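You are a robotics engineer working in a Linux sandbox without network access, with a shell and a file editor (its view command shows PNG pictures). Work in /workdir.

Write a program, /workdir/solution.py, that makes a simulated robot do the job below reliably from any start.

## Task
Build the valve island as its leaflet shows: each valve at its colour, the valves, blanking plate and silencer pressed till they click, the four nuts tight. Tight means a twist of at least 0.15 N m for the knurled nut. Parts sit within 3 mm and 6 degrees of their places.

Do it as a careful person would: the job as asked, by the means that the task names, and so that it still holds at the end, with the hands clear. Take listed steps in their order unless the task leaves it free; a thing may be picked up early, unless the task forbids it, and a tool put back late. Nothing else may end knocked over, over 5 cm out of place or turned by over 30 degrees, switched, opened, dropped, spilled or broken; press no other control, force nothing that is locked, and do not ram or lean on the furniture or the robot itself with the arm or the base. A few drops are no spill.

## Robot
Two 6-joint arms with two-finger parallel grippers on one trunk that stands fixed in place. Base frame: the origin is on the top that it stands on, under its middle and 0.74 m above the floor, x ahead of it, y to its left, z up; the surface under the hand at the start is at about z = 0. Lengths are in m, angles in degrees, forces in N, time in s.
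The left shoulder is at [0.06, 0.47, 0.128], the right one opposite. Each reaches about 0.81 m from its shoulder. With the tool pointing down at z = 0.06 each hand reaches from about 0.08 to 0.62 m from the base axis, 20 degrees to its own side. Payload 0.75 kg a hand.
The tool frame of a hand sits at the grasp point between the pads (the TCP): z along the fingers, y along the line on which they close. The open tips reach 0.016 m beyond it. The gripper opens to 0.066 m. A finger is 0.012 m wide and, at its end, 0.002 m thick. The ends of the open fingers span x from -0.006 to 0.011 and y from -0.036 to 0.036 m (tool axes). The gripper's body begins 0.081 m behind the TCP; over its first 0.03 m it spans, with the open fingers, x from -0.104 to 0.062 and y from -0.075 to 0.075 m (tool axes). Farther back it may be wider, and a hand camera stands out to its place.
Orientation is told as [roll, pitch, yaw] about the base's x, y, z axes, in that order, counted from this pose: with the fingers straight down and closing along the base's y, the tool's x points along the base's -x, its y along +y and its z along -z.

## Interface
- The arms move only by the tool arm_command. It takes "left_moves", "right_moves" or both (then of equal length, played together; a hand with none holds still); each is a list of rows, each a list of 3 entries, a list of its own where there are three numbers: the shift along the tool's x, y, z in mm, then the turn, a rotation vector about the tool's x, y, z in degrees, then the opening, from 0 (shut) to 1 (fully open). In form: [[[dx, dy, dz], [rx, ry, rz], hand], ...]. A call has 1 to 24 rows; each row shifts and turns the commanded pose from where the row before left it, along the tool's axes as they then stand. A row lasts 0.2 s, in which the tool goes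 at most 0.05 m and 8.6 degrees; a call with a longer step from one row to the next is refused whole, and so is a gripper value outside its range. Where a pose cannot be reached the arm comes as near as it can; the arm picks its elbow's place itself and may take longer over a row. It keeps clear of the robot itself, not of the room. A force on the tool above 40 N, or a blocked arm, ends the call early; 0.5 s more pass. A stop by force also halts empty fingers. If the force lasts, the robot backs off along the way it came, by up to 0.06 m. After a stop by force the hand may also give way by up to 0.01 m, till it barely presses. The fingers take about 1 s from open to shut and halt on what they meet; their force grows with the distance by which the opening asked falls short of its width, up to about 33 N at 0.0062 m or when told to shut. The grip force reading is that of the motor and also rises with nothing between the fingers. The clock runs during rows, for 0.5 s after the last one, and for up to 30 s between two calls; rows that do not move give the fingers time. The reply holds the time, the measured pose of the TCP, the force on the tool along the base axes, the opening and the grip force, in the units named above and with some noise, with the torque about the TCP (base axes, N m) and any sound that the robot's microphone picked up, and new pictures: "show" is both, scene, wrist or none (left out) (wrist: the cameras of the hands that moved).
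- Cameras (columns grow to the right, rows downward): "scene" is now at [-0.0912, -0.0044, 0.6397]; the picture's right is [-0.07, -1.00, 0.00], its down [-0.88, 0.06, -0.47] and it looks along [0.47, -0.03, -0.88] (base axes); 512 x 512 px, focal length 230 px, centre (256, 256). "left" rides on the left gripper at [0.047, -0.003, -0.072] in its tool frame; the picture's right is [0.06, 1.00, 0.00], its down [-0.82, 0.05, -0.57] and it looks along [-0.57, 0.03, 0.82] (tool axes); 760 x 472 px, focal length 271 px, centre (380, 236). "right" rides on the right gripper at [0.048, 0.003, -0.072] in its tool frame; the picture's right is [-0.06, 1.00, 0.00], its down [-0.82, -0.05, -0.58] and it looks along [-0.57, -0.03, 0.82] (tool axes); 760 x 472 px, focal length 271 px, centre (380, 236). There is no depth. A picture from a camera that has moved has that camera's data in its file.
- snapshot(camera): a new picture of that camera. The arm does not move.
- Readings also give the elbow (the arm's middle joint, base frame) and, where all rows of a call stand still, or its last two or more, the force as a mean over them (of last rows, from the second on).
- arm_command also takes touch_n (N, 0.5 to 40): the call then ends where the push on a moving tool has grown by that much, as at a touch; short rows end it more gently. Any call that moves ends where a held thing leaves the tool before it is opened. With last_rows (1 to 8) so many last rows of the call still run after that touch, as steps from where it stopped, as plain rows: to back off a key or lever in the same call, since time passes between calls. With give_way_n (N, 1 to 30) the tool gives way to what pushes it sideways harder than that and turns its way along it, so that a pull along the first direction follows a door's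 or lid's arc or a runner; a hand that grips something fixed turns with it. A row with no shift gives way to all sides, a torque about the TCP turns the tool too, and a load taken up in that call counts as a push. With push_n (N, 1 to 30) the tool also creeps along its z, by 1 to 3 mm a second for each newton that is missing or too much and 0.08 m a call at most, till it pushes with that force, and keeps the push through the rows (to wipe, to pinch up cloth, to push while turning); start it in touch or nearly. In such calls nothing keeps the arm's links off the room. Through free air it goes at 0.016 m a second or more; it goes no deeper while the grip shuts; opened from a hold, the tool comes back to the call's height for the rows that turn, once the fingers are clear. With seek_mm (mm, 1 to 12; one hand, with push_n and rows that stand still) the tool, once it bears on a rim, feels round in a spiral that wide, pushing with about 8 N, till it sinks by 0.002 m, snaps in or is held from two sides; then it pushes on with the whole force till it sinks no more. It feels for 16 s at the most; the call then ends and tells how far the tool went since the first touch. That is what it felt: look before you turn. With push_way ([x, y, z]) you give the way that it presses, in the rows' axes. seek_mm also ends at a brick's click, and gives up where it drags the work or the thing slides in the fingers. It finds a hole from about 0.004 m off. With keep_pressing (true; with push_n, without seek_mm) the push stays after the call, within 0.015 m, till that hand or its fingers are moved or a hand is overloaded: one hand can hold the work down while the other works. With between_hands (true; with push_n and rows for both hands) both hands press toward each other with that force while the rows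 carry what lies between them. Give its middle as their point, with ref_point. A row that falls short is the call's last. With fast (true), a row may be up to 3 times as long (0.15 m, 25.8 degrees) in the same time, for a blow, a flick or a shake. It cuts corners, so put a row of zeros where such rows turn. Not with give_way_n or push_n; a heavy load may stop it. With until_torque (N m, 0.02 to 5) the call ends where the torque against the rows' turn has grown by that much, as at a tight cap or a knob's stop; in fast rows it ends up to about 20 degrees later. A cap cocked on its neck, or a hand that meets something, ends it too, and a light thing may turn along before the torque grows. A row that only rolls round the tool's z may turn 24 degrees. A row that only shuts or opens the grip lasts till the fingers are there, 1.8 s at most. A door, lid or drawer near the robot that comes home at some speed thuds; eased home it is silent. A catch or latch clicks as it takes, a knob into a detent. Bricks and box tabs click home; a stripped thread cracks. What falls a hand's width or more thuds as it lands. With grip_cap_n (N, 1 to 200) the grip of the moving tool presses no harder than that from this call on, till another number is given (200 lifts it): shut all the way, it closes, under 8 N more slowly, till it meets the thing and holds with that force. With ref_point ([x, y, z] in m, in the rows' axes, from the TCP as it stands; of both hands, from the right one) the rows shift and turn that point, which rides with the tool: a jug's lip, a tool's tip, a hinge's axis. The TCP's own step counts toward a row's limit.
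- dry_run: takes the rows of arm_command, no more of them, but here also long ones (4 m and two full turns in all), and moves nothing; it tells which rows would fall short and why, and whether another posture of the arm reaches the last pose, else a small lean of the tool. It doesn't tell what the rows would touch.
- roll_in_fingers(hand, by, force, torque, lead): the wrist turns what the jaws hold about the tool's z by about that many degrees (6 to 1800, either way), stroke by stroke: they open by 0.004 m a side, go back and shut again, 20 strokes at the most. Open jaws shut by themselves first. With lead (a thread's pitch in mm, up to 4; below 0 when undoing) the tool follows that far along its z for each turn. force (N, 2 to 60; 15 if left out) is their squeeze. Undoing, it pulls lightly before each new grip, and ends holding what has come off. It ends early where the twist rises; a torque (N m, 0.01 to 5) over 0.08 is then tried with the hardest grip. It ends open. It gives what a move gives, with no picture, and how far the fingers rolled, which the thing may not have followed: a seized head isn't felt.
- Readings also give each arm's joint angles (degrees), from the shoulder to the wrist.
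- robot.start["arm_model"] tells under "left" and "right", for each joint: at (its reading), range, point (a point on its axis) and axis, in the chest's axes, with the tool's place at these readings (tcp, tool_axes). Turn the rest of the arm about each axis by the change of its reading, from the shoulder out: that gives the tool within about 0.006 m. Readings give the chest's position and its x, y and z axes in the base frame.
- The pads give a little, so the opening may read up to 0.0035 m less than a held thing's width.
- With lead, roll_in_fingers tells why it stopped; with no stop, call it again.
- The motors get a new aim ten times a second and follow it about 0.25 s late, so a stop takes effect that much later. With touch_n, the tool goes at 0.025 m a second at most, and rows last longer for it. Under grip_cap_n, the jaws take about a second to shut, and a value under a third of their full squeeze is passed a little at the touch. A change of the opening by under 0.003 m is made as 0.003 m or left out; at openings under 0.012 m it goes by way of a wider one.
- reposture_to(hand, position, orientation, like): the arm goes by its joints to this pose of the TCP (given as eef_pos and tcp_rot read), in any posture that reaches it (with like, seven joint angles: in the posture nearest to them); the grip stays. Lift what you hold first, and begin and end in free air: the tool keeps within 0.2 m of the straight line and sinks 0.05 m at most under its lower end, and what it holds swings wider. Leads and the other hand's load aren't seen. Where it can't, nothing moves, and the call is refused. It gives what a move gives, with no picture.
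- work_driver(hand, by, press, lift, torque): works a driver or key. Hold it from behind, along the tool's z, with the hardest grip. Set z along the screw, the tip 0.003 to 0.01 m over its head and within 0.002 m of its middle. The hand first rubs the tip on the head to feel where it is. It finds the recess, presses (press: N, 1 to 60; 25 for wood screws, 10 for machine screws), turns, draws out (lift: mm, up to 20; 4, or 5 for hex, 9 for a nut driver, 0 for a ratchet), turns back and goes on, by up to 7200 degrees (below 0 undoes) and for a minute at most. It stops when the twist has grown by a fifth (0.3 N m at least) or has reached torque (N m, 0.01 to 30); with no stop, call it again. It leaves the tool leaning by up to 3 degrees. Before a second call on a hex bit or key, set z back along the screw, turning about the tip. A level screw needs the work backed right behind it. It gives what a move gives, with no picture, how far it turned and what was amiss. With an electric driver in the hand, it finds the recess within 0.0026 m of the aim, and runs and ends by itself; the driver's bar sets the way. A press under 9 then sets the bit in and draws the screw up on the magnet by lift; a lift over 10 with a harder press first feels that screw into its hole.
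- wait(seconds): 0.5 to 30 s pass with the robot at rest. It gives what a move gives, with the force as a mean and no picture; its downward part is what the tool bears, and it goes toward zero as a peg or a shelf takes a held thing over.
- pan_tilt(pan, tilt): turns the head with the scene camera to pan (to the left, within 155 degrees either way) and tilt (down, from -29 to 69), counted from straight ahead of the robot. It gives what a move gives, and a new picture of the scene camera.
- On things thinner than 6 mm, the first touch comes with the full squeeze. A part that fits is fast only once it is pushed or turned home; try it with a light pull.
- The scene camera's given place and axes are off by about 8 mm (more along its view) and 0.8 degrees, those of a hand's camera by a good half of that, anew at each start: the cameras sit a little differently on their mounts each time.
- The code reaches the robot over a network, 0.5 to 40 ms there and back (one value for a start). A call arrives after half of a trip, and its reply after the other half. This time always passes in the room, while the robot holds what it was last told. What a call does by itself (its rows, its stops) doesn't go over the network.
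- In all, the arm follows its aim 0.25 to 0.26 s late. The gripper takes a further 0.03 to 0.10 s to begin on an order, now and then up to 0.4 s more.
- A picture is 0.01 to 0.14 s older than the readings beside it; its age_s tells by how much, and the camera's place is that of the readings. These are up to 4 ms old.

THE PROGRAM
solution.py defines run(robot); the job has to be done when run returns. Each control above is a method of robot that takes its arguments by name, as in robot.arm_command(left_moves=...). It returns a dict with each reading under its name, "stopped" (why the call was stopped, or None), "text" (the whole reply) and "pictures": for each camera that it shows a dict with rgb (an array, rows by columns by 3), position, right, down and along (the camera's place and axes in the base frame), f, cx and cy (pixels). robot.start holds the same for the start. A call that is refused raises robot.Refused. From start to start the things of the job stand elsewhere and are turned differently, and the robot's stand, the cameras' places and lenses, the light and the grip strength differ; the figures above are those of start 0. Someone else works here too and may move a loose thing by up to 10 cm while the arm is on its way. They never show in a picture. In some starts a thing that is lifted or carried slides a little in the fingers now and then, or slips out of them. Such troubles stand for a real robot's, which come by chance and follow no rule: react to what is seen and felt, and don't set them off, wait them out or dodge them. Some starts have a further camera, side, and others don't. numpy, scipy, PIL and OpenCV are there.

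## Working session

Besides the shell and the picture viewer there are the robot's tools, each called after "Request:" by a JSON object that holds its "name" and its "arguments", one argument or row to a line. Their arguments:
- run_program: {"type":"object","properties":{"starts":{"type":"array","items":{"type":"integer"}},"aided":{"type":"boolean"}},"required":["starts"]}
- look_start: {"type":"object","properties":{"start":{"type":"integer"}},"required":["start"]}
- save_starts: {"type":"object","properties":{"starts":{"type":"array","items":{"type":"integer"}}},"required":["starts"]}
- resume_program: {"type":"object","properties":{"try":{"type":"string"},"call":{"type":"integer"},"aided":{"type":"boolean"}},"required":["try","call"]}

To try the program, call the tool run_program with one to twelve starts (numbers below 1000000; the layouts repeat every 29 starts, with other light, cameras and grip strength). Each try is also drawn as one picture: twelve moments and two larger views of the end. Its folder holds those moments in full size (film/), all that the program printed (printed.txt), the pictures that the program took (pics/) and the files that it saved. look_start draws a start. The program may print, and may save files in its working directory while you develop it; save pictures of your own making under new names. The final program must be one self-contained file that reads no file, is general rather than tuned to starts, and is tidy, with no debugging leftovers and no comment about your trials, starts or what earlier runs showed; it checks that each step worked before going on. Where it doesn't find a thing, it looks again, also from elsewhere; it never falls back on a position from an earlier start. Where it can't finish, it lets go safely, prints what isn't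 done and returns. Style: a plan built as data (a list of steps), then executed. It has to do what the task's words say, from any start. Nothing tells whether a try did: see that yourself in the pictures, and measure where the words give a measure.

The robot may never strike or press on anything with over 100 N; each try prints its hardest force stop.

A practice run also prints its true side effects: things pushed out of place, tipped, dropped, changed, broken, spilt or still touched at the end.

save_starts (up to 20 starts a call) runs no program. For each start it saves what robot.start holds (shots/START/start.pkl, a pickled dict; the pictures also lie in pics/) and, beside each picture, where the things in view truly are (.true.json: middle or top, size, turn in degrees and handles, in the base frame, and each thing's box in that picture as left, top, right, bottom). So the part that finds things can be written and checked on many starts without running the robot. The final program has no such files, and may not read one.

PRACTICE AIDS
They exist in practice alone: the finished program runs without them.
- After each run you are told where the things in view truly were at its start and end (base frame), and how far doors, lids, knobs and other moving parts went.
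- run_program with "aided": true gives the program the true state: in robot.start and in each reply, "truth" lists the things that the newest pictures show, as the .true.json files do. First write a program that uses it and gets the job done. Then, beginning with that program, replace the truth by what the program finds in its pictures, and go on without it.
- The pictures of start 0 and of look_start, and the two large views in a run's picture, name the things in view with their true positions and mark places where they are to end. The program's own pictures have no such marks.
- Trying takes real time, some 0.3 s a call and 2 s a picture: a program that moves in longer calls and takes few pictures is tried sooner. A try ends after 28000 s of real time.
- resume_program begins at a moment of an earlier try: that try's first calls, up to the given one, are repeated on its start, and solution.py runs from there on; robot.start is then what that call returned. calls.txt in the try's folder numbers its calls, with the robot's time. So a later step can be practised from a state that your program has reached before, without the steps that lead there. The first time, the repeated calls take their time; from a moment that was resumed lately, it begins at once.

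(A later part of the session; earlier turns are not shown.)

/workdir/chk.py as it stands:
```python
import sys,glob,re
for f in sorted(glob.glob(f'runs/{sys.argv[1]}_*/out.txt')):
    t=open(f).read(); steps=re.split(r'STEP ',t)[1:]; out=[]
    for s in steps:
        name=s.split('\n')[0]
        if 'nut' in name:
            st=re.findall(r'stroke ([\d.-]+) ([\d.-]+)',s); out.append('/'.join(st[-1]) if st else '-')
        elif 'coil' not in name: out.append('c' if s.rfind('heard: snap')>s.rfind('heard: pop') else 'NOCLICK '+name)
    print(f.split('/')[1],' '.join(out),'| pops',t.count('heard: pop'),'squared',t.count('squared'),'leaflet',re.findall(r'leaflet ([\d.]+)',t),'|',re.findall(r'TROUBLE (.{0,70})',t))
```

Request:
{"name": "run_program", "arguments": {
  "starts": [131,132,133,134,135,136,137,138]
}}

```text
start 131: the program ran to its end; ended at 1595 s after 1059 calls; force stops 0; side effects: none; picture: runs/077_start131/film.png
truly, at the start (base frame, m): valve manifold middle [0.248, 0.095, 0.025], turned 177.0 degrees; solenoid coil middle [0.341, -0.015, 0.014], turned -124.0 degrees; solenoid coil middle [0.283, -0.143, 0.014], turned 29.0 degrees; solenoid coil middle [0.436, -0.106, 0.014], turned -85.0 degrees; solenoid coil middle [0.268, -0.026, 0.014], turned 50.0 degrees; red valve middle [0.213, 0.405, 0.015], turned -162.0 degrees; knurled nut middle [0.324, 0.215, 0.007], turned 62.0 degrees; green valve middle [0.126, 0.216, 0.015], turned -51.0 degrees; knurled nut middle [0.427, 0.215, 0.007], turned 168.0 degrees; yellow valve middle [0.295, 0.53, 0.015], turned -58.0 degrees; knurled nut middle [0.397, 0.33, 0.007], turned -95.0 degrees; blue valve middle [0.236, 0.261, 0.015], turned -141.0 degrees; knurled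 nut middle [0.4, 0.484, 0.007], turned 30.0 degrees; silencer middle [0.403, -0.404, 0.009], turned 123.0 degrees; blanking plate middle [0.278, -0.259, 0.01], turned 171.0 degrees; silencer holder middle [0.38, -0.305, 0.009], turned -90.0 degrees
truly, at the end (base frame, m): valve manifold middle [0.248, 0.095, 0.025], turned 177.0 degrees; solenoid coil middle [0.305, 0.069, 0.08], turned 178.0 degrees; solenoid coil middle [0.256, 0.072, 0.08], turned 176.0 degrees; solenoid coil middle [0.208, 0.074, 0.08], turned 179.0 degrees; solenoid coil middle [0.352, 0.067, 0.08], turned 177.0 degrees; red valve middle [0.353, 0.087, 0.07], turned 177.0 degrees; knurled nut middle [0.208, 0.08, 0.101], turned -135.0 degrees; green valve middle [0.305, 0.09, 0.07], turned 177.0 degrees; knurled nut middle [0.304, 0.076, 0.101], turned -11.0 degrees; yellow valve middle [0.257, 0.092, 0.07], turned 177.0 degrees; knurled nut middle [0.352, 0.073, 0.101], turned 89.0 degrees; blue valve middle [0.209, 0.094, 0.07], turned 177.0 degrees; knurled nut middle [0.256, 0.078, 0.101], turned -135.0 degrees; silencer middle [0.111, 0.091, 0.063], turned -72.0 degrees; blanking plate middle [0.161, 0.096, 0.044], turned 178.0 degrees; silencer holder middle [0.38, -0.305, 0.009], turned -90.0 degrees

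start 132: the program ran to its end; ended at 2000 s after 1275 calls; force stops 0; side effects: none; picture: runs/077_start132/film.png
truly, at the start (base frame, m): valve manifold middle [0.145, -0.09, 0.025], turned -90.0 degrees; solenoid coil middle [0.218, -0.515, 0.014], turned 77.0 degrees; solenoid coil middle [0.204, -0.306, 0.014], turned 169.0 degrees; solenoid coil middle [0.282, -0.097, 0.014], turned -117.0 degrees; solenoid coil middle [0.334, -0.181, 0.014], turned 137.0 degrees; red valve middle [0.094, 0.253, 0.015], turned -33.0 degrees; knurled nut middle [0.296, 0.054, 0.007], turned 102.0 degrees; green valve middle [0.335, -0.016, 0.015], turned -56.0 degrees; knurled nut middle [0.233, 0.202, 0.007], turned -3.0 degrees; yellow valve middle [0.227, 0.387, 0.015], turned -176.0 degrees; knurled nut middle [0.401, 0.196, 0.007], turned -178.0 degrees; blue valve middle [0.119, 0.154, 0.015], turned 122.0 degrees; knurled nut middle [0.391, 0.32, 0.007], turned 35.0 degrees; silencer middle [0.439, -0.43, 0.009], turned 147.0 degrees; blanking plate middle [0.326, -0.33, 0.01], turned -175.0 degrees; valve island leaflet middle [0.567, -0.056, 0.133], turned -97.0 degrees
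truly, at the end (base frame, m): valve manifold middle [0.145, -0.089, 0.025], turned -90.0 degrees; solenoid coil middle [0.168, -0.129, 0.08], turned -92.0 degrees; solenoid coil middle [0.168, -0.031, 0.08], turned -91.0 degrees; solenoid coil middle [0.169, 0.017, 0.08], turned -90.0 degrees; solenoid coil middle [0.168, -0.08, 0.08], turned -91.0 degrees; red valve middle [0.148, 0.016, 0.07], turned -90.0 degrees; knurled nut middle [0.162, 0.016, 0.101], turned 17.0 degrees; green valve middle [0.148, -0.032, 0.07], turned -90.0 degrees; knurled nut middle [0.162, -0.032, 0.101], turned -106.0 degrees; yellow valve middle [0.148, -0.08, 0.07], turned -90.0 degrees; knurled nut middle [0.162, -0.08, 0.101], turned -79.0 degrees; blue valve middle [0.148, -0.128, 0.07], turned -90.0 degrees; knurled nut middle [0.162, -0.128, 0.101], turned 151.0 degrees; silencer middle [0.155, -0.226, 0.063], turned 0.0 degrees; blanking plate middle [0.147, -0.176, 0.044], turned -90.0 degrees; silencer holder middle [0.33, -0.405, 0.009], turned -90.0 degrees
red nut: the fingers don't hold the nut as they should
red nut: the left arm was stopped in row 6 (left hand): the held thing left the tool; the commanded pose is now the measured one

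start 133: the program ran to its end; ended at 1609 s after 1077 calls; force stops 0; side effects: none; picture: runs/077_start133/film.png
truly, at the start (base frame, m): valve manifold middle [0.289, 0.018, 0.025], turned -87.0 degrees; solenoid coil middle [0.177, 0.014, 0.014], turned -25.0 degrees; solenoid coil middle [0.273, -0.214, 0.014], turned -90.0 degrees; solenoid coil middle [0.133, -0.097, 0.014], turned -98.0 degrees; solenoid coil middle [0.1, -0.172, 0.014], turned -85.0 degrees; red valve middle [0.387, 0.288, 0.015], turned 23.0 degrees; knurled nut middle [0.33, 0.22, 0.007], turned 172.0 degrees; green valve middle [0.137, 0.174, 0.015], turned -6.0 degrees; knurled nut middle [0.261, 0.279, 0.007], turned -87.0 degrees; yellow valve middle [0.239, 0.461, 0.015], turned -58.0 degrees; knurled nut middle [0.309, 0.433, 0.007], turned 162.0 degrees; blue valve middle [0.032, 0.285, 0.015], turned -14.0 degrees; knurled nut middle [0.462, 0.371, 0.007], turned -53.0 degrees; silencer middle [0.371, -0.204, 0.009], turned 59.0 degrees; blanking plate middle [0.399, -0.088, 0.01], turned -110.0 degrees; silencer holder middle [0.33, -0.305, 0.009], turned -90.0 degrees
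truly, at the end (base frame, m): valve manifold middle [0.287, 0.018, 0.025], turned -87.0 degrees; solenoid coil middle [0.307, 0.077, 0.08], turned -88.0 degrees; solenoid coil middle [0.31, 0.029, 0.08], turned -88.0 degrees; solenoid coil middle [0.305, 0.124, 0.08], turned -88.0 degrees; solenoid coil middle [0.313, -0.019, 0.08], turned -87.0 degrees; red valve middle [0.285, 0.124, 0.07], turned -87.0 degrees; knurled nut middle [0.299, 0.124, 0.101], turned 79.0 degrees; green valve middle [0.288, 0.076, 0.07], turned -87.0 degrees; knurled nut middle [0.304, 0.028, 0.101], turned -157.0 degrees; yellow valve middle [0.29, 0.028, 0.07], turned -87.0 degrees; knurled nut middle [0.306, -0.02, 0.101], turned 73.0 degrees; blue valve middle [0.292, -0.02, 0.07], turned -88.0 degrees; knurled nut middle [0.302, 0.076, 0.101], turned -123.0 degrees; silencer middle [0.305, -0.118, 0.063], turned 143.0 degrees; blanking plate middle [0.295, -0.068, 0.044], turned -87.0 degrees; silencer holder middle [0.33, -0.305, 0.009], turned -90.0 degrees

start 134: the program ran to its end; ended at 1631 s after 1055 calls; force stops 0; side effects: none; picture: runs/077_start134/film.png
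truly, at the start (base frame, m): valve manifold middle [0.244, 0.068, 0.025], turned 39.0 degrees; solenoid coil middle [0.127, -0.308, 0.014], turned -120.0 degrees; solenoid coil middle [0.465, -0.161, 0.014], turned -51.0 degrees; solenoid coil middle [0.497, -0.24, 0.014], turned -99.0 degrees; solenoid coil middle [0.254, -0.252, 0.014], turned 26.0 degrees; red valve middle [0.327, 0.367, 0.015], turned -151.0 degrees; knurled nut middle [0.433, 0.198, 0.007], turned -5.0 degrees; green valve middle [0.286, 0.254, 0.036], turned -94.0 degrees; knurled nut middle [0.387, 0.293, 0.007], turned -138.0 degrees; yellow valve middle [0.315, 0.499, 0.015], turned 162.0 degrees; knurled nut middle [0.543, 0.283, 0.007], turned -11.0 degrees; blue valve middle [0.181, 0.258, 0.036], turned -79.0 degrees; knurled nut middle [0.445, 0.381, 0.007], turned 33.0 degrees; silencer middle [0.532, -0.294, 0.009], turned -20.0 degrees; blanking plate middle [0.26, -0.142, 0.01], turned -73.0 degrees; silencer holder middle [0.38, -0.305, 0.009], turned -90.0 degrees
truly, at the end (base frame, m): valve manifold middle [0.244, 0.068, 0.025], turned 39.0 degrees; solenoid coil middle [0.259, 0.11, 0.08], turned 38.0 degrees; solenoid coil middle [0.185, 0.05, 0.08], turned 38.0 degrees; solenoid coil middle [0.222, 0.08, 0.08], turned 38.0 degrees; solenoid coil middle [0.147, 0.02, 0.08], turned 38.0 degrees; red valve middle [0.16, 0.004, 0.07], turned 39.0 degrees; knurled nut middle [0.263, 0.106, 0.101], turned 41.0 degrees; green valve middle [0.197, 0.034, 0.07], turned 39.0 degrees; knurled nut middle [0.226, 0.076, 0.101], turned -83.0 degrees; yellow valve middle [0.234, 0.065, 0.07], turned 38.0 degrees; knurled nut middle [0.151, 0.015, 0.101], turned 35.0 degrees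; blue valve middle [0.272, 0.095, 0.07], turned 39.0 degrees; knurled nut middle [0.188, 0.045, 0.101], turned 89.0 degrees; silencer middle [0.343, 0.163, 0.063], turned -90.0 degrees; blanking plate middle [0.309, 0.125, 0.044], turned 39.0 degrees; silencer holder middle [0.38, -0.305, 0.009], turned -90.0 degrees

start 135: the program ran to its end; ended at 1809 s after 1111 calls; force stops 0; side effects: none; picture: runs/077_start135/film.png
truly, at the start (base frame, m): valve manifold middle [0.322, -0.091, 0.025], turned -90.0 degrees; solenoid coil middle [0.146, -0.185, 0.014], turned 60.0 degrees; solenoid coil middle [0.35, -0.343, 0.014], turned 66.0 degrees; solenoid coil middle [0.196, -0.121, 0.014], turned 27.0 degrees; solenoid coil middle [0.226, -0.436, 0.014], turned 42.0 degrees; red valve middle [0.103, 0.14, 0.015], turned -64.0 degrees; knurled nut middle [0.449, 0.057, 0.007], turned 155.0 degrees; green valve middle [0.21, 0.106, 0.015], turned -68.0 degrees; knurled nut middle [0.303, 0.103, 0.007], turned 20.0 degrees; yellow valve middle [0.196, 0.294, 0.015], turned 133.0 degrees; knurled nut middle [0.263, 0.317, 0.007], turned -67.0 degrees; blue valve middle [0.38, 0.131, 0.036], turned -69.0 degrees; knurled nut middle [0.368, 0.295, 0.007], turned 161.0 degrees; silencer middle [0.465, -0.386, 0.009], turned -76.0 degrees; blanking plate middle [0.43, -0.126, 0.01], turned 81.0 degrees; valve island leaflet middle [0.638, -0.119, 0.133], turned -87.0 degrees
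truly, at the end (base frame, m): valve manifold middle [0.322, -0.092, 0.025], turned -90.0 degrees; solenoid coil middle [0.345, -0.034, 0.08], turned -89.0 degrees; solenoid coil middle [0.345, 0.014, 0.08], turned -90.0 degrees; solenoid coil middle [0.345, -0.082, 0.08], turned -90.0 degrees; solenoid coil middle [0.345, -0.13, 0.08], turned -90.0 degrees; red valve middle [0.325, 0.014, 0.07], turned -90.0 degrees; knurled nut middle [0.339, 0.014, 0.101], turned 56.0 degrees; green valve middle [0.325, -0.034, 0.07], turned -90.0 degrees; knurled nut middle [0.339, -0.034, 0.101], turned 27.0 degrees; yellow valve middle [0.325, -0.082, 0.07], turned -90.0 degrees; knurled nut middle [0.339, -0.13, 0.101], turned -151.0 degrees; blue valve middle [0.325, -0.13, 0.07], turned -90.0 degrees; knurled nut middle [0.339, -0.082, 0.101], turned -121.0 degrees; silencer middle [0.333, -0.228, 0.063], turned 1.0 degrees; blanking plate middle [0.325, -0.178, 0.044], turned -90.0 degrees; silencer holder middle [0.38, -0.405, 0.009], turned -90.0 degrees

start 136: the program ran to its end; ended at 1544 s after 1014 calls; force stops 0; side effects: none; picture: runs/077_start136/film.png
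truly, at the start (base frame, m): valve manifold middle [0.278, 0.11, 0.025], turned -12.0 degrees; solenoid coil middle [0.247, -0.04, 0.014], turned 160.0 degrees; solenoid coil middle [0.095, -0.008, 0.014], turned 69.0 degrees; solenoid coil middle [0.52, -0.405, 0.014], turned 137.0 degrees; solenoid coil middle [0.344, -0.176, 0.014], turned -28.0 degrees; red valve middle [0.325, 0.402, 0.015], turned 151.0 degrees; knurled nut middle [0.379, 0.23, 0.007], turned -83.0 degrees; green valve middle [0.3, 0.236, 0.036], turned -112.0 degrees; knurled nut middle [0.44, 0.312, 0.007], turned 59.0 degrees; yellow valve middle [0.204, 0.556, 0.015], turned 159.0 degrees; knurled nut middle [0.547, 0.342, 0.007], turned -164.0 degrees; blue valve middle [0.209, 0.334, 0.036], turned -89.0 degrees; knurled nut middle [0.325, 0.527, 0.007], turned 0.0 degrees; silencer middle [0.306, -0.358, 0.009], turned -128.0 degrees; blanking plate middle [0.522, -0.285, 0.01], turned -70.0 degrees; silencer holder middle [0.38, -0.305, 0.009], turned -90.0 degrees
truly, at the end (base frame, m): valve manifold middle [0.278, 0.11, 0.025], turned -12.0 degrees; solenoid coil middle [0.179, 0.154, 0.08], turned -13.0 degrees; solenoid coil middle [0.227, 0.145, 0.08], turned -12.0 degrees; solenoid coil middle [0.274, 0.135, 0.08], turned -12.0 degrees; solenoid coil middle [0.32, 0.124, 0.08], turned -12.0 degrees; red valve middle [0.176, 0.135, 0.07], turned -12.0 degrees; knurled nut middle [0.273, 0.129, 0.101], turned -90.0 degrees; green valve middle [0.223, 0.125, 0.07], turned -12.0 degrees; knurled nut middle [0.179, 0.148, 0.101], turned 63.0 degrees; yellow valve middle [0.27, 0.115, 0.07], turned -12.0 degrees; knurled nut middle [0.32, 0.119, 0.101], turned 179.0 degrees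; blue valve middle [0.317, 0.105, 0.07], turned -12.0 degrees; knurled nut middle [0.226, 0.138, 0.101], turned -23.0 degrees; silencer middle [0.414, 0.093, 0.063], turned -82.0 degrees; blanking plate middle [0.364, 0.095, 0.044], turned -12.0 degrees; silencer holder middle [0.38, -0.305, 0.009], turned -90.0 degrees

start 137: the program ran to its end; ended at 1756 s after 1176 calls; force stops 0; side effects: none; picture: runs/077_start137/film.png
truly, at the start (base frame, m): valve manifold middle [0.384, -0.055, 0.025], turned -73.0 degrees; solenoid coil middle [0.269, -0.374, 0.014], turned -129.0 degrees; solenoid coil middle [0.232, -0.191, 0.014], turned 6.0 degrees; solenoid coil middle [0.278, -0.271, 0.014], turned -102.0 degrees; solenoid coil middle [0.212, -0.483, 0.014], turned -26.0 degrees; red valve middle [0.238, 0.223, 0.036], turned -86.0 degrees; knurled nut middle [0.385, 0.195, 0.007], turned -13.0 degrees; green valve middle [0.201, 0.001, 0.015], turned -100.0 degrees; knurled nut middle [0.276, 0.295, 0.007], turned -84.0 degrees; yellow valve middle [0.273, 0.423, 0.015], turned -50.0 degrees; knurled nut middle [0.327, 0.236, 0.007], turned 40.0 degrees; blue valve middle [0.143, 0.3, 0.015], turned -144.0 degrees; knurled nut middle [0.31, 0.346, 0.007], turned -120.0 degrees; silencer middle [0.343, -0.452, 0.009], turned 117.0 degrees; blanking plate middle [0.363, -0.28, 0.01], turned 127.0 degrees; valve island leaflet middle [0.621, -0.111, 0.133], turned -92.0 degrees
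truly, at the end (base frame, m): valve manifold middle [0.384, -0.054, 0.025], turned -73.0 degrees; solenoid coil middle [0.389, 0.008, 0.08], turned -73.0 degrees; solenoid coil middle [0.404, -0.038, 0.08], turned -73.0 degrees; solenoid coil middle [0.375, 0.054, 0.08], turned -73.0 degrees; solenoid coil middle [0.418, -0.084, 0.08], turned -73.0 degrees; red valve middle [0.355, 0.047, 0.07], turned -73.0 degrees; knurled nut middle [0.412, -0.086, 0.101], turned -89.0 degrees; green valve middle [0.37, 0.001, 0.07], turned -73.0 degrees; knurled nut middle [0.383, 0.006, 0.101], turned 92.0 degrees; yellow valve middle [0.384, -0.044, 0.07], turned -72.0 degrees; knurled nut middle [0.369, 0.051, 0.101], turned -26.0 degrees; blue valve middle [0.398, -0.09, 0.07], turned -73.0 degrees; knurled nut middle [0.397, -0.04, 0.101], turned 69.0 degrees; silencer middle [0.435, -0.181, 0.063], turned 158.0 degrees; blanking plate middle [0.412, -0.136, 0.044], turned -73.0 degrees; silencer holder middle [0.38, -0.355, 0.009], turned -90.0 degrees

start 138: the program ran to its end; ended at 1646 s after 1067 calls; force stops 0; side effects: none; picture: runs/077_start138/film.png
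truly, at the start (base frame, m): valve manifold middle [0.214, 0.016, 0.025], turned -90.0 degrees; solenoid coil middle [0.124, 0.002, 0.014], turned 109.0 degrees; solenoid coil middle [0.117, -0.216, 0.014], turned 145.0 degrees; solenoid coil middle [0.308, -0.112, 0.014], turned -57.0 degrees; solenoid coil middle [0.203, -0.28, 0.014], turned 5.0 degrees; red valve middle [0.227, 0.344, 0.015], turned -162.0 degrees; knurled nut middle [0.298, 0.184, 0.007], turned 165.0 degrees; green valve middle [0.1, 0.206, 0.015], turned 17.0 degrees; knurled nut middle [0.28, 0.255, 0.007], turned -115.0 degrees; yellow valve middle [0.304, 0.515, 0.015], turned 139.0 degrees; knurled nut middle [0.207, 0.236, 0.007], turned -3.0 degrees; blue valve middle [0.016, 0.302, 0.015], turned 90.0 degrees; knurled nut middle [0.386, 0.295, 0.007], turned -180.0 degrees; silencer middle [0.238, -0.421, 0.009], turned 148.0 degrees; blanking plate middle [0.285, -0.237, 0.01], turned -67.0 degrees; silencer holder middle [0.28, -0.305, 0.009], turned -90.0 degrees
truly, at the end (base frame, m): valve manifold middle [0.214, 0.016, 0.025], turned -90.0 degrees; solenoid coil middle [0.236, 0.121, 0.08], turned -90.0 degrees; solenoid coil middle [0.236, -0.022, 0.08], turned -92.0 degrees; solenoid coil middle [0.236, 0.025, 0.08], turned -90.0 degrees; solenoid coil middle [0.236, 0.073, 0.08], turned -91.0 degrees; red valve middle [0.217, 0.122, 0.07], turned -90.0 degrees; knurled nut middle [0.231, 0.074, 0.101], turned 91.0 degrees; green valve middle [0.217, 0.074, 0.07], turned -90.0 degrees; knurled nut middle [0.231, 0.026, 0.101], turned 160.0 degrees; yellow valve middle [0.217, 0.026, 0.07], turned -90.0 degrees; knurled nut middle [0.231, -0.022, 0.101], turned -73.0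 degrees; blue valve middle [0.217, -0.022, 0.07], turned -90.0 degrees; knurled nut middle [0.231, 0.122, 0.101], turned 98.0 degrees; silencer middle [0.225, -0.12, 0.063], turned 14.0 degrees; blanking plate middle [0.217, -0.07, 0.044], turned -90.0 degrees; silencer holder middle [0.28, -0.305, 0.009], turned -90.0 degrees
```

```bash
cd /workdir; python chk.py 077 | cut -c1-260; for f in runs/077_*/out.txt; do awk '/STEP blanking/,/MARK blanking/' $f | grep -E "down blank|pressed" | cut -c1-60 | tr '\n' '|'; echo; done
```

```text
077_start131 c c c c c c 6.09/0.42 6.11/0.44 6.0/0.4 6.08/0.45 | pops 0 squared 0 leaflet ['0.5', '0.6'] | []
077_start132 c c c c c c 6.05/0.43 6.17/0.35 6.07/0.37 6.11/0.38 | pops 0 squared 1 leaflet ['0.58', '0.6'] | ["red nut the fingers don't hold the nut as they should", 'red nut the left arm was stopped in row 6 (left hand): the held thing ']
077_start133 c c c c c c 6.12/0.34 5.99/0.37 6.08/0.39 7.13/0.41 | pops 0 squared 0 leaflet ['0.58', '0.59'] | []
077_start134 c c c c c c 6.09/0.42 6.03/0.39 6.03/0.42 6.03/0.35 | pops 0 squared 1 leaflet ['0.54', '0.58'] | []
077_start135 c c c c c c 6.09/0.41 6.07/0.38 6.05/0.39 6.04/0.36 | pops 0 squared 0 leaflet ['0.59', '0.59'] | []
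077_start136 c c c c c c 6.03/0.38 6.03/0.39 6.07/0.35 6.09/0.36 | pops 0 squared 1 leaflet ['0.55', '0.6'] | []
077_start137 c c c c c c 6.08/0.39 6.16/0.36 6.11/0.44 6.03/0.45 | pops 0 squared 0 leaflet ['0.59', '0.59'] | []
077_start138 c c c c c c 6.03/0.36 6.05/0.39 6.11/0.37 6.07/0.37 | pops 0 squared 0 leaflet ['0.62', '0.6'] | []
   down blanking plate [ 0.31 -0.26  0.14  0.01 -0.   -0.37]|      pressed 25 [ 1.2 -6.2 31.1] True [158.4   91.58  69.85|
   down blanking plate [-0.31 -0.17  0.5   0.13  0.08  0.32]|
   down blanking plate [-0.45  0.22  0.9   0.19  0.07  0.46]|      pressed 25 [-2.3 -3.4 29.1] True [300.51 -66.55  70.7 |
   down blanking plate [-0.49  0.19  1.6  -0.32  0.25  0.25]|      pressed 25 [ 5.3 -5.8 30.2] True [312.85 121.34  70.04|
   down blanking plate [-0.18  0.04  0.83 -0.03 -0.11  0.34]|      pressed 25 [-0.6 -2.7 33.1] True [ 330.13 -174.48   70|
   down blanking plate [ 0.28 -0.24  4.16 -0.08 -0.24  0.65]|      pressed 25 [ 5.7 -6.5 32.3] True [361.3   96.28  70.09|
   down blanking plate [-0.4   0.32  7.19  0.39 -0.06  0.13]|   down blanking plate [0.05 0.26 1.39 0.34 0.35 0.09]|      pressed 25 [-0.4 -2.3 30.1] True [ 413.99 -138.28   69|
   down blanking plate [ 0.02  0.33  1.51  0.38 -0.06 -0.13]|      pressed 25 [ 0.   2.4 27.7] True [223.02 -71.36  69.88|
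```

View /workdir/runs/077_start132/film.png

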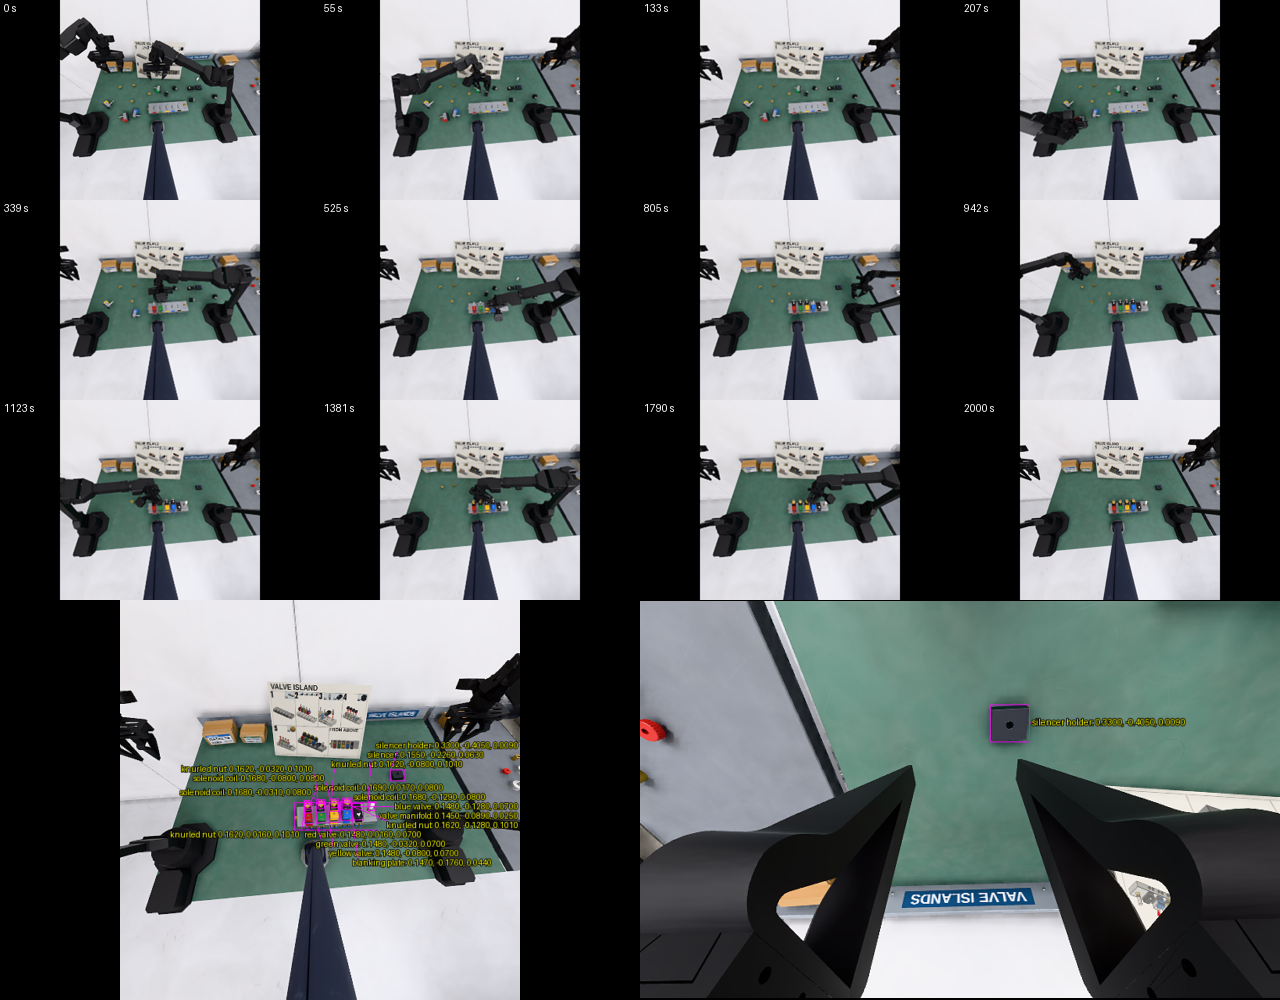

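```bash
cd /workdir; awk '/STEP blanking/,/MARK blanking/' runs/077_start136/out.txt | cut -c1-130; awk '/STEP blue nut/,/MARK blue_nut/' runs/077_start133/out.txt | grep -E "stroke|nut|!" | cut -c1-130 | head -60
```

```text
STEP blanking plate
#view 64 right
   identify [ 518. -285.    0.] blanking plate [ 518. -287.   10.] [1.  8.3] 0.59
move blanking plate [ 518. -287.   10.] right 9.7 30 lean 0 [420. -50.   0.]
#view 65 right
#view 66 right
   near 0.67 [ 0.05 -0.97 -0.53 -0.43 -0.05  0.  ]
      miss [0.48 0.05 0.41] [ 0.03  0.09 -0.24 -0.13  0.21  0.23]
#view 67 right
   gripped 0.71 96 [-0.45  0.33 -0.21 -0.36 -0.09 -0.69]
#view 68 right
   held 0.94 109 [ 0.12  0.07 -0.02  0.08 -0.07 -0.12]
      sank 5.5 [ 0.09  0.01 -5.61]
      sank 11.0 [ 0.67  0.83 -6.95]
      lowered [ 0.67  0.83 -6.95]
move blanking plate [420. -50.  10.] left 4.2 30 lean 15 None
#view 69 left
#view 70 left
   near 0.88 [-0.11 -0.22 -0.31 -0.01  0.11 -0.26]
      miss [-1.15 -0.3   0.64] [-0.09 -0.03 -0.09 -0.03  0.24 -0.04]
      miss [-0.26  0.18 -0.75] [-0.06 -0.15  0.44  0.17 -0.35  0.01]
#view 71 left
   gripped 0.73 108 [ 3.32  0.85 -0.18  0.73  0.17  1.13]
#view 72 left
   held 0.92 130 [ 0.03  0.02 -0.04 -0.02 -0.14 -0.09]
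   island 0.66 187 [ 0.25  0.36  0.1  -0.01  0.05  0.05]
   rel [-1.16  0.26 30.9  -0.33 -0.16 -0.19]
#view 73 left
   held 0.91 129 [ 0.03  0.   -0.02 -0.03 -0.09 -0.01]
   island 0.68 135 [ 0.11  0.45  0.12 -0.    0.03  0.11]
   rel [-0.46  0.6  17.88  0.03 -0.14  0.03]
      miss [-0.59 -0.42  0.96] [-0.02 -0.11 -0.02 -0.16  0.06  0.07]
      miss [-0.28  0.16 -0.52] [-0.07 -0.1   0.29  0.12 -0.26 -0.05]
   entry [-0.25  0.11 13.48  0.03 -0.14 -0.09]
      sank 5.5 [ 0.59 -0.22 -4.6 ]
      sank 11.0 [ 0.39 -0.33 -8.9 ]
      lowered [ 0.48 -0.43 -9.41]
   down blanking plate [ 0.28 -0.24  4.16 -0.08 -0.24  0.65]
#view 74 left
   island 0.69 337 [ 0.05  0.51  0.43 -0.02  0.04 -0.12]
      miss [-0.79 -0.59  1.13] [-0.09 -0.2   0.11 -0.07 -0.1   0.2 ]
      miss [-0.17 -0.49  0.55] [-0.08  0.12 -0.31  0.06  0.34 -0.02]
      sank 6.0 [ 1.46  0.16 -4.61]
      lowered [ 1.55 -0.05 -4.82]
   ! time_s: 517.2 | heard: snap ([361.3, 96.3, 70.1], [5.7, -6.5, 32.3], 13.7)
      pressed 25 [ 5.7 -6.5 32.3] True [361.3   96.28  70.09]
MARK blanking_plate 520.7
STEP blue nut
move nut [306. 436.   7.] left 0.0 23 lean 0 None
   down nut [ 0.1  -0.57  7.39  0.23 -0.44 -0.07]
   nut 0.76 [-0.71 -0.61] 1.1 [-0.17  0.76 25.24]
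   stroke 0.86 -0.01 [309.2 -16.6 125.1] 21.8
   nut 0.78 [-0.82 -0.49] 1.4 [-0.89  0.38 30.24]
   stroke 1.72 0.08 [308.6 -16.5 119.6] 21.3
   nut 0.74 [-0.88 -0.52] 1.6 [-0.62 -0.26 28.47]
   stroke 2.57 0.01 [308.9 -16.8 118. ] 21.3
   nut 0.78 [-0.89 -0.44] 1.7 [-0.85 -0.33 27.3 ]
   stroke 3.43 0.04 [308.8 -16.6 118.6] 21.8
   nut 0.78 [-0.87 -0.47] 1.7 [-1.02 -0.07 29.75]
   stroke 4.29 0.01 [307.4 -16.9 116.5] 21.8
   nut 0.83 [-0.83 -0.61] 1.4 [-1.34 -0.22 28.6 ]
   stroke 5.15 0.01 [307.4 -16.8 115.6] 21.3
   nut 0.76 [-0.86 -0.35] 1.8 [-0.82 -0.02 28.41]
   stroke 5.5 0.02 [309.  -17.8 115.1] 21.8
   stroke 5.54 0.07 [308.7 -18.  115.1] 21.8
   stroke 5.58 0.02 [308.5 -18.1 115.1] 21.6
   stroke 5.62 0.06 [308.2 -18.2 115.1] 21.6
   stroke 5.65 0.05 [307.9 -18.1 115.1] 21.6
   stroke 5.69 0.05 [307.6 -17.3 115. ] 21.3
   stroke 5.73 0.02 [307.6 -17.3 115. ] 21.3
   stroke 5.77 0.07 [307.5 -17.2 114.9] 21.3
   stroke 5.81 0.06 [307.5 -17.2 114.9] 21.3
   stroke 5.85 0.06 [307.5 -17.1 114.9] 21.3
   stroke 5.89 0.06 [307.5 -17.  114.8] 21.3
   stroke 5.93 0.06 [307.5 -16.9 114.8] 21.3
   stroke 5.97 0.05 [307.5 -16.9 114.7] 21.3
   stroke 6.0 0.05 [307.5 -16.9 114.7] 21.3
   nut 0.8 [-0.92 -0.47] 1.7 [-1.36  0.67 28.17]
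   stroke 6.04 0.04 [308.5 -15.6 111.5] 21.8
   stroke 6.08 0.05 [308.8 -15.8 111.5] 21.8
   stroke 6.12 0.04 [309.1 -16.  111.5] 21.8
   stroke 6.16 0.06 [309.5 -16.3 111.5] 21.8
   stroke 6.2 0.03 [309.6 -16.6 111.5] 21.8
   stroke 6.24 0.04 [309.7 -16.9 111.2] 21.8
   stroke 6.28 0.06 [309.7 -17.2 111.2] 21.8
   stroke 6.32 0.03 [309.4 -17.9 111.2] 21.8
   stroke 6.35 0.06 [309.3 -18.2 111.2] 21.8
   stroke 6.39 0.05 [309.3 -18.1 111.1] 21.8
   stroke 6.43 0.0 [308.9 -18.2 111.1] 21.8
   stroke 6.47 0.03 [308.3 -18.6 110.9] 21.8
   stroke 6.51 0.05 [307.9 -18.6 110.8] 21.8
   stroke 6.55 0.04 [307.6 -18.8 110.8] 21.8
   stroke 6.59 0.04 [307.3 -18.7 110.7] 21.8
   stroke 6.63 0.04 [307.  -18.4 110.7] 21.8
   stroke 6.67 0.03 [306.8 -18.1 110.7] 21.8
   stroke 6.7 0.04 [306.6 -17.7 110.6] 21.8
   stroke 6.74 0.06 [306.5 -17.4 110.5] 21.8
   stroke 6.78 0.04 [306.8 -17.2 110.4] 21.8
   stroke 6.82 0.04 [306.9 -16.9 110.3] 21.8
   stroke 6.86 0.03 [307.  -16.6 110.7] 21.8
   nut 0.89 [-0.47 -0.58] 0.5 [ 1.08 -0.92 23.46]
   stroke 6.9 0.03 [308.2 -16.2 114.2] 21.8
   stroke 6.94 0.03 [308.4 -16.2 114.1] 21.8
   stroke 6.98 0.07 [308.6 -16.5 114.1] 21.8
   stroke 7.01 0.05 [308.7 -16.7 114.1] 21.8
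   stroke 7.05 0.21 [308.8 -16.8 114.1] 21.8
   stroke 7.07 0.29 [309.1 -16.8 114.1] 21.8
```

```bash
cd /workdir; sh build.sh && python strip.py solution.py; wc -l solution.py src/*.py; cat src/f_cell.py
```

```text
2223 lines; 0 over 120
  2222 solution.py
   137 src/a_geometry.py
   236 src/b_shapes.py
   373 src/c_vision.py
   255 src/d_arm.py
    96 src/e_room.py
   324 src/f_cell.py
   173 src/g_grips.py
   234 src/h_work.py
   370 src/i_mount.py
    61 src/j_run.py
    25 src/z_log.py
  4506 total
# ---------------------------------------------------------------- the cell: what is where

class Thing:
    """A loose part. Its quality tells how well its edges fitted the last near picture; 0 before there was one."""

    def __init__(self, kind, where, quality=0.0):
        self.kind, self.pose, self.quality, self.visits = kind, where, quality, 0

    @property
    def middle(self):
        return apply(self.pose, SHAPES[self.kind].middle)

    @property
    def body(self):
        return Body(SHAPES[self.kind], self.pose)

    @property
    def lies_oddly(self):
        if self.kind == "silencer":
            return abs(self.pose[2, 2]) > 0.5
        return all(angle(self.pose[2, :3], up) > 30 for up in UPS[self.kind][0])

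    @property
    def flip(self):
        """The move in its own frame that turns it upside down on the spot."""
        return pose(Z * SHAPES[self.kind].size[2]) @ turn(Y, 180)

    def overlaps(self, other):
        pairs = (self, other), (other, self)
        return min(clearance(np.array([[*a.middle, 0]]), [b.body], np.inf) for a, b in pairs) < 4

    def has_room(self, bodies):
        """Whether it could lie like this beside the bodies and the robot's feet; only what rolls gets near those."""
        corners = apply(self.pose, SHAPES[self.kind].corners)
        return (clearance(np.c_[corners, np.zeros(len(corners))], bodies, np.inf) > -7
                and all(norm(self.middle[:2] - foot) > radius + 22 * (self.kind not in ROUND) for foot, radius in FEET))

    def lookalikes(self):
        """Things that take up nearly the same room."""
        if self.kind in VALVES:
            return [Thing(kind, self.pose) for kind in VALVES if kind != self.kind]
        turns = {"coil": [turn(Z, 90), turn(Z, 180), turn(Z, 270), self.flip],
                 "blanking plate": [turn(Z, 180), self.flip, self.flip @ turn(Z, 180)],
                 "silencer": [pose(Z * 75) @ turn(Y, 180)]}
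        things = [Thing(self.kind, self.pose @ each) for each in turns.get(self.kind, [])]
        return [thing for thing in things if abs(apply(thing.pose, thing.body.shape.corners)[:, 2].min()) < 4]


def level(where):
    """The pose flat on the table that is nearest to this one."""
    return pose(where[:3, 3] * [1, 1, 0]) @ turn(Z, heading(where[:3, 0]))


def refitted(view, body, others, shifts):
    """The pose of a big thing that parts may have rolled against, put right if a near picture shows enough of it."""
    edges = visible_edges(view, body, others)
    if (norm(apply(body.pose, edges.points) - view.eye) < 300).sum() < 25:
        return body.pose
    rough = sweep(view, body.pose, edges, body.pose, shifts, Z, [0])
    seen = fit(view, Body(body.shape, rough), [3, 3, 0.1, 0.1, 0.1, 1], (4, 3, 2), others)
    log("   refitted", len(body.shape.solids), round(seen.quality, 2), seen.count, six(body.pose, seen.pose))
    return level(seen.pose) if seen.quality > 0.45 else body.pose


class Cell:
    """The two arms, and what is known of the things on the table."""

    def __init__(self, robot):
        self.robot = robot
        self.arms = [Arm(robot, side) for side in SHOULDER]
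        self.manifold = pose([270, -40, 0])
        self.leaflet, self.cartons = pose([400, -50, 0]) @ turn(Z, -90), pose([600, 400, 0])
        self.mounted, self.loose, self.looks = [], [], []
        self.upset = set()  # the kinds of which one may have come to lie in an unusual way
        self.held, self.last_place = None, self.manifold[:3, 3]
        self.head_error = np.eye(4)

    @property
    def island(self):
        return Body(island_shape(tuple(self.mounted)), self.manifold)

    def island_without(self, step):
        return Body(island_shape(tuple(other for other in self.mounted if other != step)), self.manifold)

    def surroundings(self):
        return [Body(FIXTURES, np.eye(4)), Body(SHAPES["wall"], self.cartons), Body(SHAPES["cartons"], self.cartons),
                Body(SHAPES["leaflet"], self.leaflet)]

    def bodies(self, but=None):
        return [*self.surroundings(), self.island] + [t.body for t in self.loose if t is not but]

    def go(self, arm, joints, margin=20.0):
        """Moves through free air, with the other arm parked."""
        for other in self.arms:
            if other is not arm:
                self.park(other)
        self.travel(arm, joints, margin)

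    def travel(self, arm, joints, margin=20.0):
        path = route(arm, joints, self.bodies(), self.held and self.held.body, margin)
        if path is None:
            arm.failures.append(forward(arm.shoulder, joints))
            raise Trouble(f"the {arm.side} arm has no clear way")
        arm.follow(path)

    def park(self, arm):
        home = arm.reach(arm.shoulder @ pose([230, 0, 140], FINGERS_DOWN))
        if np.abs(arm.joints - home).max() > 0.15:
            self.travel(arm, home)

    def overview(self):
        """A picture of the head's camera with both arms out of the way."""
        for arm in self.arms:
            self.park(arm)
        picture = self.robot.snapshot(camera="scene")["pictures"]["scene"]
        return View(picture, self.head_error @ told_camera(picture))

    def find_manifold(self, view):
        """Tries where it was, then the likeliest other places, till its edges fit."""
        shape, ruled_out, rough, finds = self.island.shape, self.surroundings()[:1], self.manifold, []
        anyhow = [pose([270, -40, 0]) @ turn(Z, yaw) for yaw in range(0, 360, 10)]
        for count in range(4):
            if count:
                rough = search(view, shape, anyhow, 280, ruled_out, cells=40)[0][1]
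                ruled_out.append(Body(shape, rough))
            poses = [rough @ turn(Z, yaw + flip) for yaw in (-5, 0, 5) for flip in (0, 180)]
            likeness, where = search(view, shape, poses, 25, cells=100)[0]
            seen = fit(view, Body(shape, where), [8, 8, 0.1, 0.1, 0.1, 3], (3, 2, 2))
            log("   manifold", round(likeness, 2), round(seen.quality, 2), seen.pose[:2, 3].round())
            finds.append((likeness + seen.quality, seen.pose))
            if likeness + seen.quality > 1.55:
                break
        score, where = max(finds, key=lambda find: find[0])
        if score < 1.35:
            raise Trouble("the manifold is not in sight")
        self.manifold = level(where)

    def find_surroundings(self, view):
        poses = [pose([430, -60, 0]) @ turn(Z, yaw) for yaw in range(-120, -59, 3)]
        rough = search(view, SHAPES["leaflet's foot"], poses, 190, [self.island], 70, 8, (0.4, 1, 1))[0][1]
        seen = fit(view, Body(SHAPES["leaflet"], rough), [10, 10, 0.1, 0.1, 0.1, 3], (4, 3, 2), [self.island])
        log("   leaflet", round(seen.quality, 2), seen.pose[:2, 3].round(), round(heading(seen.pose[:3, 0])))
        if seen.quality < 0.3:
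            raise Trouble("the leaflet is not in sight")
        self.leaflet = level(seen.pose)
        others = [self.island, Body(SHAPES["leaflet"], self.leaflet)]
        self.cartons = search(view, SHAPES["cartons"], [pose([600, 400, 0])], 130, others, cells=80)[0][1]

    def sight_manifold(self, view, yaws, radius):
        """The manifold as it seems to stand in a picture whose camera's pose is only roughly known."""
        shape = self.island.shape
        fits = []
        for _, where in search(view, shape, [self.manifold @ turn(Z, yaw) for yaw in yaws], radius, cells=80)[:3]:
            fits.append(fit(view, Body(shape, where), [15, 15, 15, 5, 5, 5], (14, 10, 7, 5, 3, 2)))
            if fits[-1].quality > 0.8:
                break
        return max(fits, key=lambda result: result.quality)

    def gauge_postures(self, arm, count):
        """Postures as unlike each other as can be, from which the arm's camera sees the manifold."""
        random, bodies, postures = np.random.default_rng(1), self.bodies(), []
        for _ in range(1500):
            point = apply(self.manifold, [random.uniform(-110, 110), 0, TOP])
            axes = tool_axes(random.uniform(0, 360), random.uniform(0, 35), random.uniform(0, 360))
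            tool = viewing(point, axes, random.uniform(205, 260))
            joints = arm.reach(tool)
            if joints is not None and tool[2, 3] > 140 and clearance(arm_balls(arm, joints, FULL_GAP), bodies) > 55:
                postures.append(joints)
            if len(postures) == 120:
                break
        chosen = sorted(postures, key=lambda joints: norm(joints - arm.joints))[:1]
        while postures and len(chosen) < count:
            chosen.append(max(postures, key=lambda q: norm((q - np.array(chosen)) * [1, 1, 1, 1.5, 1.5, 0.5]).min()))
        return chosen[:1] + sorted(chosen[1:], key=lambda joints: joints[5])

    def measure_arms(self):
        """Finds each arm's joint offsets and camera mount from pictures of the manifold."""
        sightings = []
        for arm in self.arms:
            own = []
            for joints in self.gauge_postures(arm, 10):
                try:
                    self.go(arm, joints, 45)
                except Trouble:
                    continue
                view = arm.view()
                yaws = [yaw + flip for yaw in range(-12, 13, 4) for flip in (0, 180)[:1 if own or sightings else 2]]
                seen = self.sight_manifold(view, yaws if len(own) < 2 else (-3, 0, 3), 55)
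                log("gauge", arm.side, np.degrees(joints).round(), round(seen.quality, 2), seen.count)
                if seen.quality > 0.75 and seen.count > 100:
                    if angle(seen.pose[:3, 0], self.manifold[:3, 0]) > 90:
                        self.manifold = self.manifold @ turn(Z, 180)
                    own.append(Sighting(arm, arm.read, inverse(view.camera) @ seen.pose, seen.sharpness))
                    self.manifold, _ = calibrate(self.arms, sightings + own, self.manifold)
            if len(own) < 6:
                raise Trouble(f"the {arm.side} camera saw too little of the manifold")
            sightings += own
        self.manifold, misses = calibrate(self.arms, sightings, self.manifold)
        log("misses", misses.round(1), [(np.degrees(a.offsets).round(2), a.mount[:3, 3].round(1)) for a in self.arms])
        if np.percentile(misses, 80) > 6:
            raise Trouble("the pictures of the manifold don't agree")

    def correct_head(self, view):
        """Corrects the pose of the head's camera by the manifold, whose place the arms have measured."""
        shape = self.island.shape
        rough = search(view, shape, [self.manifold @ turn(Z, yaw) for yaw in (-2, 0, 2)], 40, cells=100)[0][1]
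        seen = fit(view, Body(shape, rough), [8, 8, 8, 0.1, 0.1, 3], (3, 2, 2))
        if seen.quality > 0.6:
            shift = self.manifold @ inverse(seen.pose)
            self.head_error, view.camera = shift @ self.head_error, shift @ view.camera

    def survey(self, view):
        """Takes stock of the loose things anew from a picture of the head's camera; hidden ones may still be there."""
        hidden = [Thing(t.kind, t.pose) for t in self.loose if visibility(view, t.body, [self.island]) < 0.7]
        self.loose = []
        self.discover(view, 1100, self.spot, False)
        self.loose += [thing for thing in hidden if not any(thing.overlaps(other) for other in self.loose)]

    def discover(self, view, reach, examine, fine):
        """Adds the things that the picture shows and that aren't known yet."""
        tried = []
        for _ in range(3):
            places = [p for p in patches(view, self.bodies(), reach, fine) if all(norm(p - t) > 15 for t in tried)]
            for place in places:
                tried.append(place)
                if clearance(np.array([[*place[:2], 10, 0]]), [t.body for t in self.loose]) > 2:
                    examine(view, place)
            if not places:
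                break

    def spot(self, view, place):
        """Adds the thing at that place in a far picture."""
        others = self.bodies()
        for upset in [(), self.upset][:1 + bool(self.upset)]:
            match = recognise(view, place, others, upset)[0]
            thing = Thing(match.kind, match.pose)
            if (match.likeness > 0.68 and visibility(view, thing.body, others) > 0.6
                    and thing.has_room(self.surroundings())):
                return self.loose.append(thing)

    def identify(self, view, place, guesses=()):
        """Adds the thing at that place in a near picture, if the picture looks down on it steeply enough."""
        def weigh(thing):
            self.sharpen(view, thing, 10 if thing in guesses else 4)
            gain = evidence(view, thing.body, others)
            sure = thing.quality > 0.48 and gain.mean() > 0.1 and thing.has_room([*self.surroundings(), self.island])
            return sure, math.log(max(gain.sum(), 1)) + thing.quality - 0.2 * thing.lies_oddly

        if not view.looks_down_on(place):
            return
        others = self.bodies()
        things = [Thing(match.kind, match.pose) for match in recognise(view, place, others, self.upset)]
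        weights = {thing: weigh(thing) for thing in [*things, *guesses] if visibility(view, thing.body, others) > 0.6}
        if weights:
            weights.update({thing: weigh(thing) for thing in max(weights, key=weights.get).lookalikes()})
            thing = max(weights, key=weights.get)
            log("   identify", place.round(), thing.kind, thing.middle.round(), np.round(weights[thing], 2), round(thing.quality, 2))
            if weights[thing][0] and not any(other.quality and other.overlaps(thing) for other in self.loose):
                self.loose = [other for other in self.loose if other.quality or not other.overlaps(thing)] + [thing]

    def sharpen(self, view, thing, radius):
        """Fits the edges of a loose thing, within that radius of where it is thought to be, to a near picture."""
        others = self.bodies(but=thing)
        turns = [0] if len(equivalents(thing.kind, thing.pose)) > 1 else range(-9, 10, 3)
        edges = visible_edges(view, thing.body, others)
        where = sweep(view, thing.pose, edges, pose(thing.middle), lattice(radius, 1, X, Y), Z, turns)
        seen = fit(view, Body(thing.body.shape, where), [2, 2, 0.5, 0.5, 0.5, 4], (5, 3, 2), others)
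        thing.quality = seen.quality
        if seen.quality > 0.4:
            thing.pose = seen.pose
            in_doubt = thing.kind == "nut" and "nut" in self.upset and abs(seen.pose[2, 2]) > 0.9
            plain = view.looks_down_on(thing.middle) and norm(view.eye - thing.middle) < 255
            if in_doubt and plain and shows_collar(view, seen.pose) != thing.lies_oddly:
                thing.pose = seen.pose @ thing.flip
            if thing.kind in MARKED and thing.kind in self.upset and lacks_mark(view, thing.body, others):
                thing.quality = 0.3

    def notice(self, view, point, fine=False):
        """Brings up to date what is known of the loose things round a point, from a hand's picture."""
        if self.upset:
            *_, cartons, leaflet = self.surroundings()
            self.leaflet = refitted(view, leaflet, [self.island], np.arange(-18, 19)[:, None] * Y)
            self.cartons = refitted(view, cartons, [leaflet], lattice(18, 1.5, X, Y))
        for thing in sorted(self.loose, key=lambda t: norm(t.middle - point)):
            if norm(thing.middle - point) < 95 and visibility(view, thing.body, self.bodies(but=thing)) > 0.8:
                before = thing.quality
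                if before:
                    self.sharpen(view, thing, 6)
                if thing.quality < max(0.5, before - 0.2):
                    thing.quality = 0
                    if view.looks_down_on(thing.middle * [1, 1, 0]):
                        self.loose.remove(thing)
                        self.identify(view, thing.middle * [1, 1, 0], [thing])
        self.discover(view, 330, self.identify, fine)

    def inspect(self, point, arms, fine=False):
        """Looks at what lies on the table round a point, if one of the arms can."""
        point = point * [1, 1, 0]
        arm = self.look_from_above(point, arms) or self.look_from_above(point, self.arms)
        if arm:
            self.notice(arm.view(), point, fine)

    def look_from_above(self, point, arms):
        """Takes the camera of one of these arms as steeply over a point as can be, to a new side each time.

        Gives that arm, or None if there is no room.
        """
        bodies, choices = self.bodies(), []
        for arm, yaw, lean, distance in itertools.product(arms, range(0, 360, 30), (0, 15, 30, 45, 55), (205, 245)):
            tool = viewing(point, tool_axes(yaw, lean, heading(point - arm.shoulder[:3, 3])), distance)
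            joints, eye = arm.reach(tool), (tool @ arm.mount)[:3, 3]
            if joints is not None:
                stale = sum(norm(eye - earlier) < 45 and norm(point - aim) < 20 for earlier, aim in self.looks)
                cost = angle(eye - point, Z) + distance / 4 + 4 * norm(joints - arm.joints) + 25 * stale
                choices.append((cost, arm, joints, eye))
        for _, arm, joints, eye in sorted(choices, key=lambda choice: choice[0]):
            if clearance(arm_balls(arm, joints, FULL_GAP), bodies) > 25:
                self.looks.append((eye, point))
                arm.opening = FULL_GAP
                self.go(arm, joints)
                return arm
        return None
```

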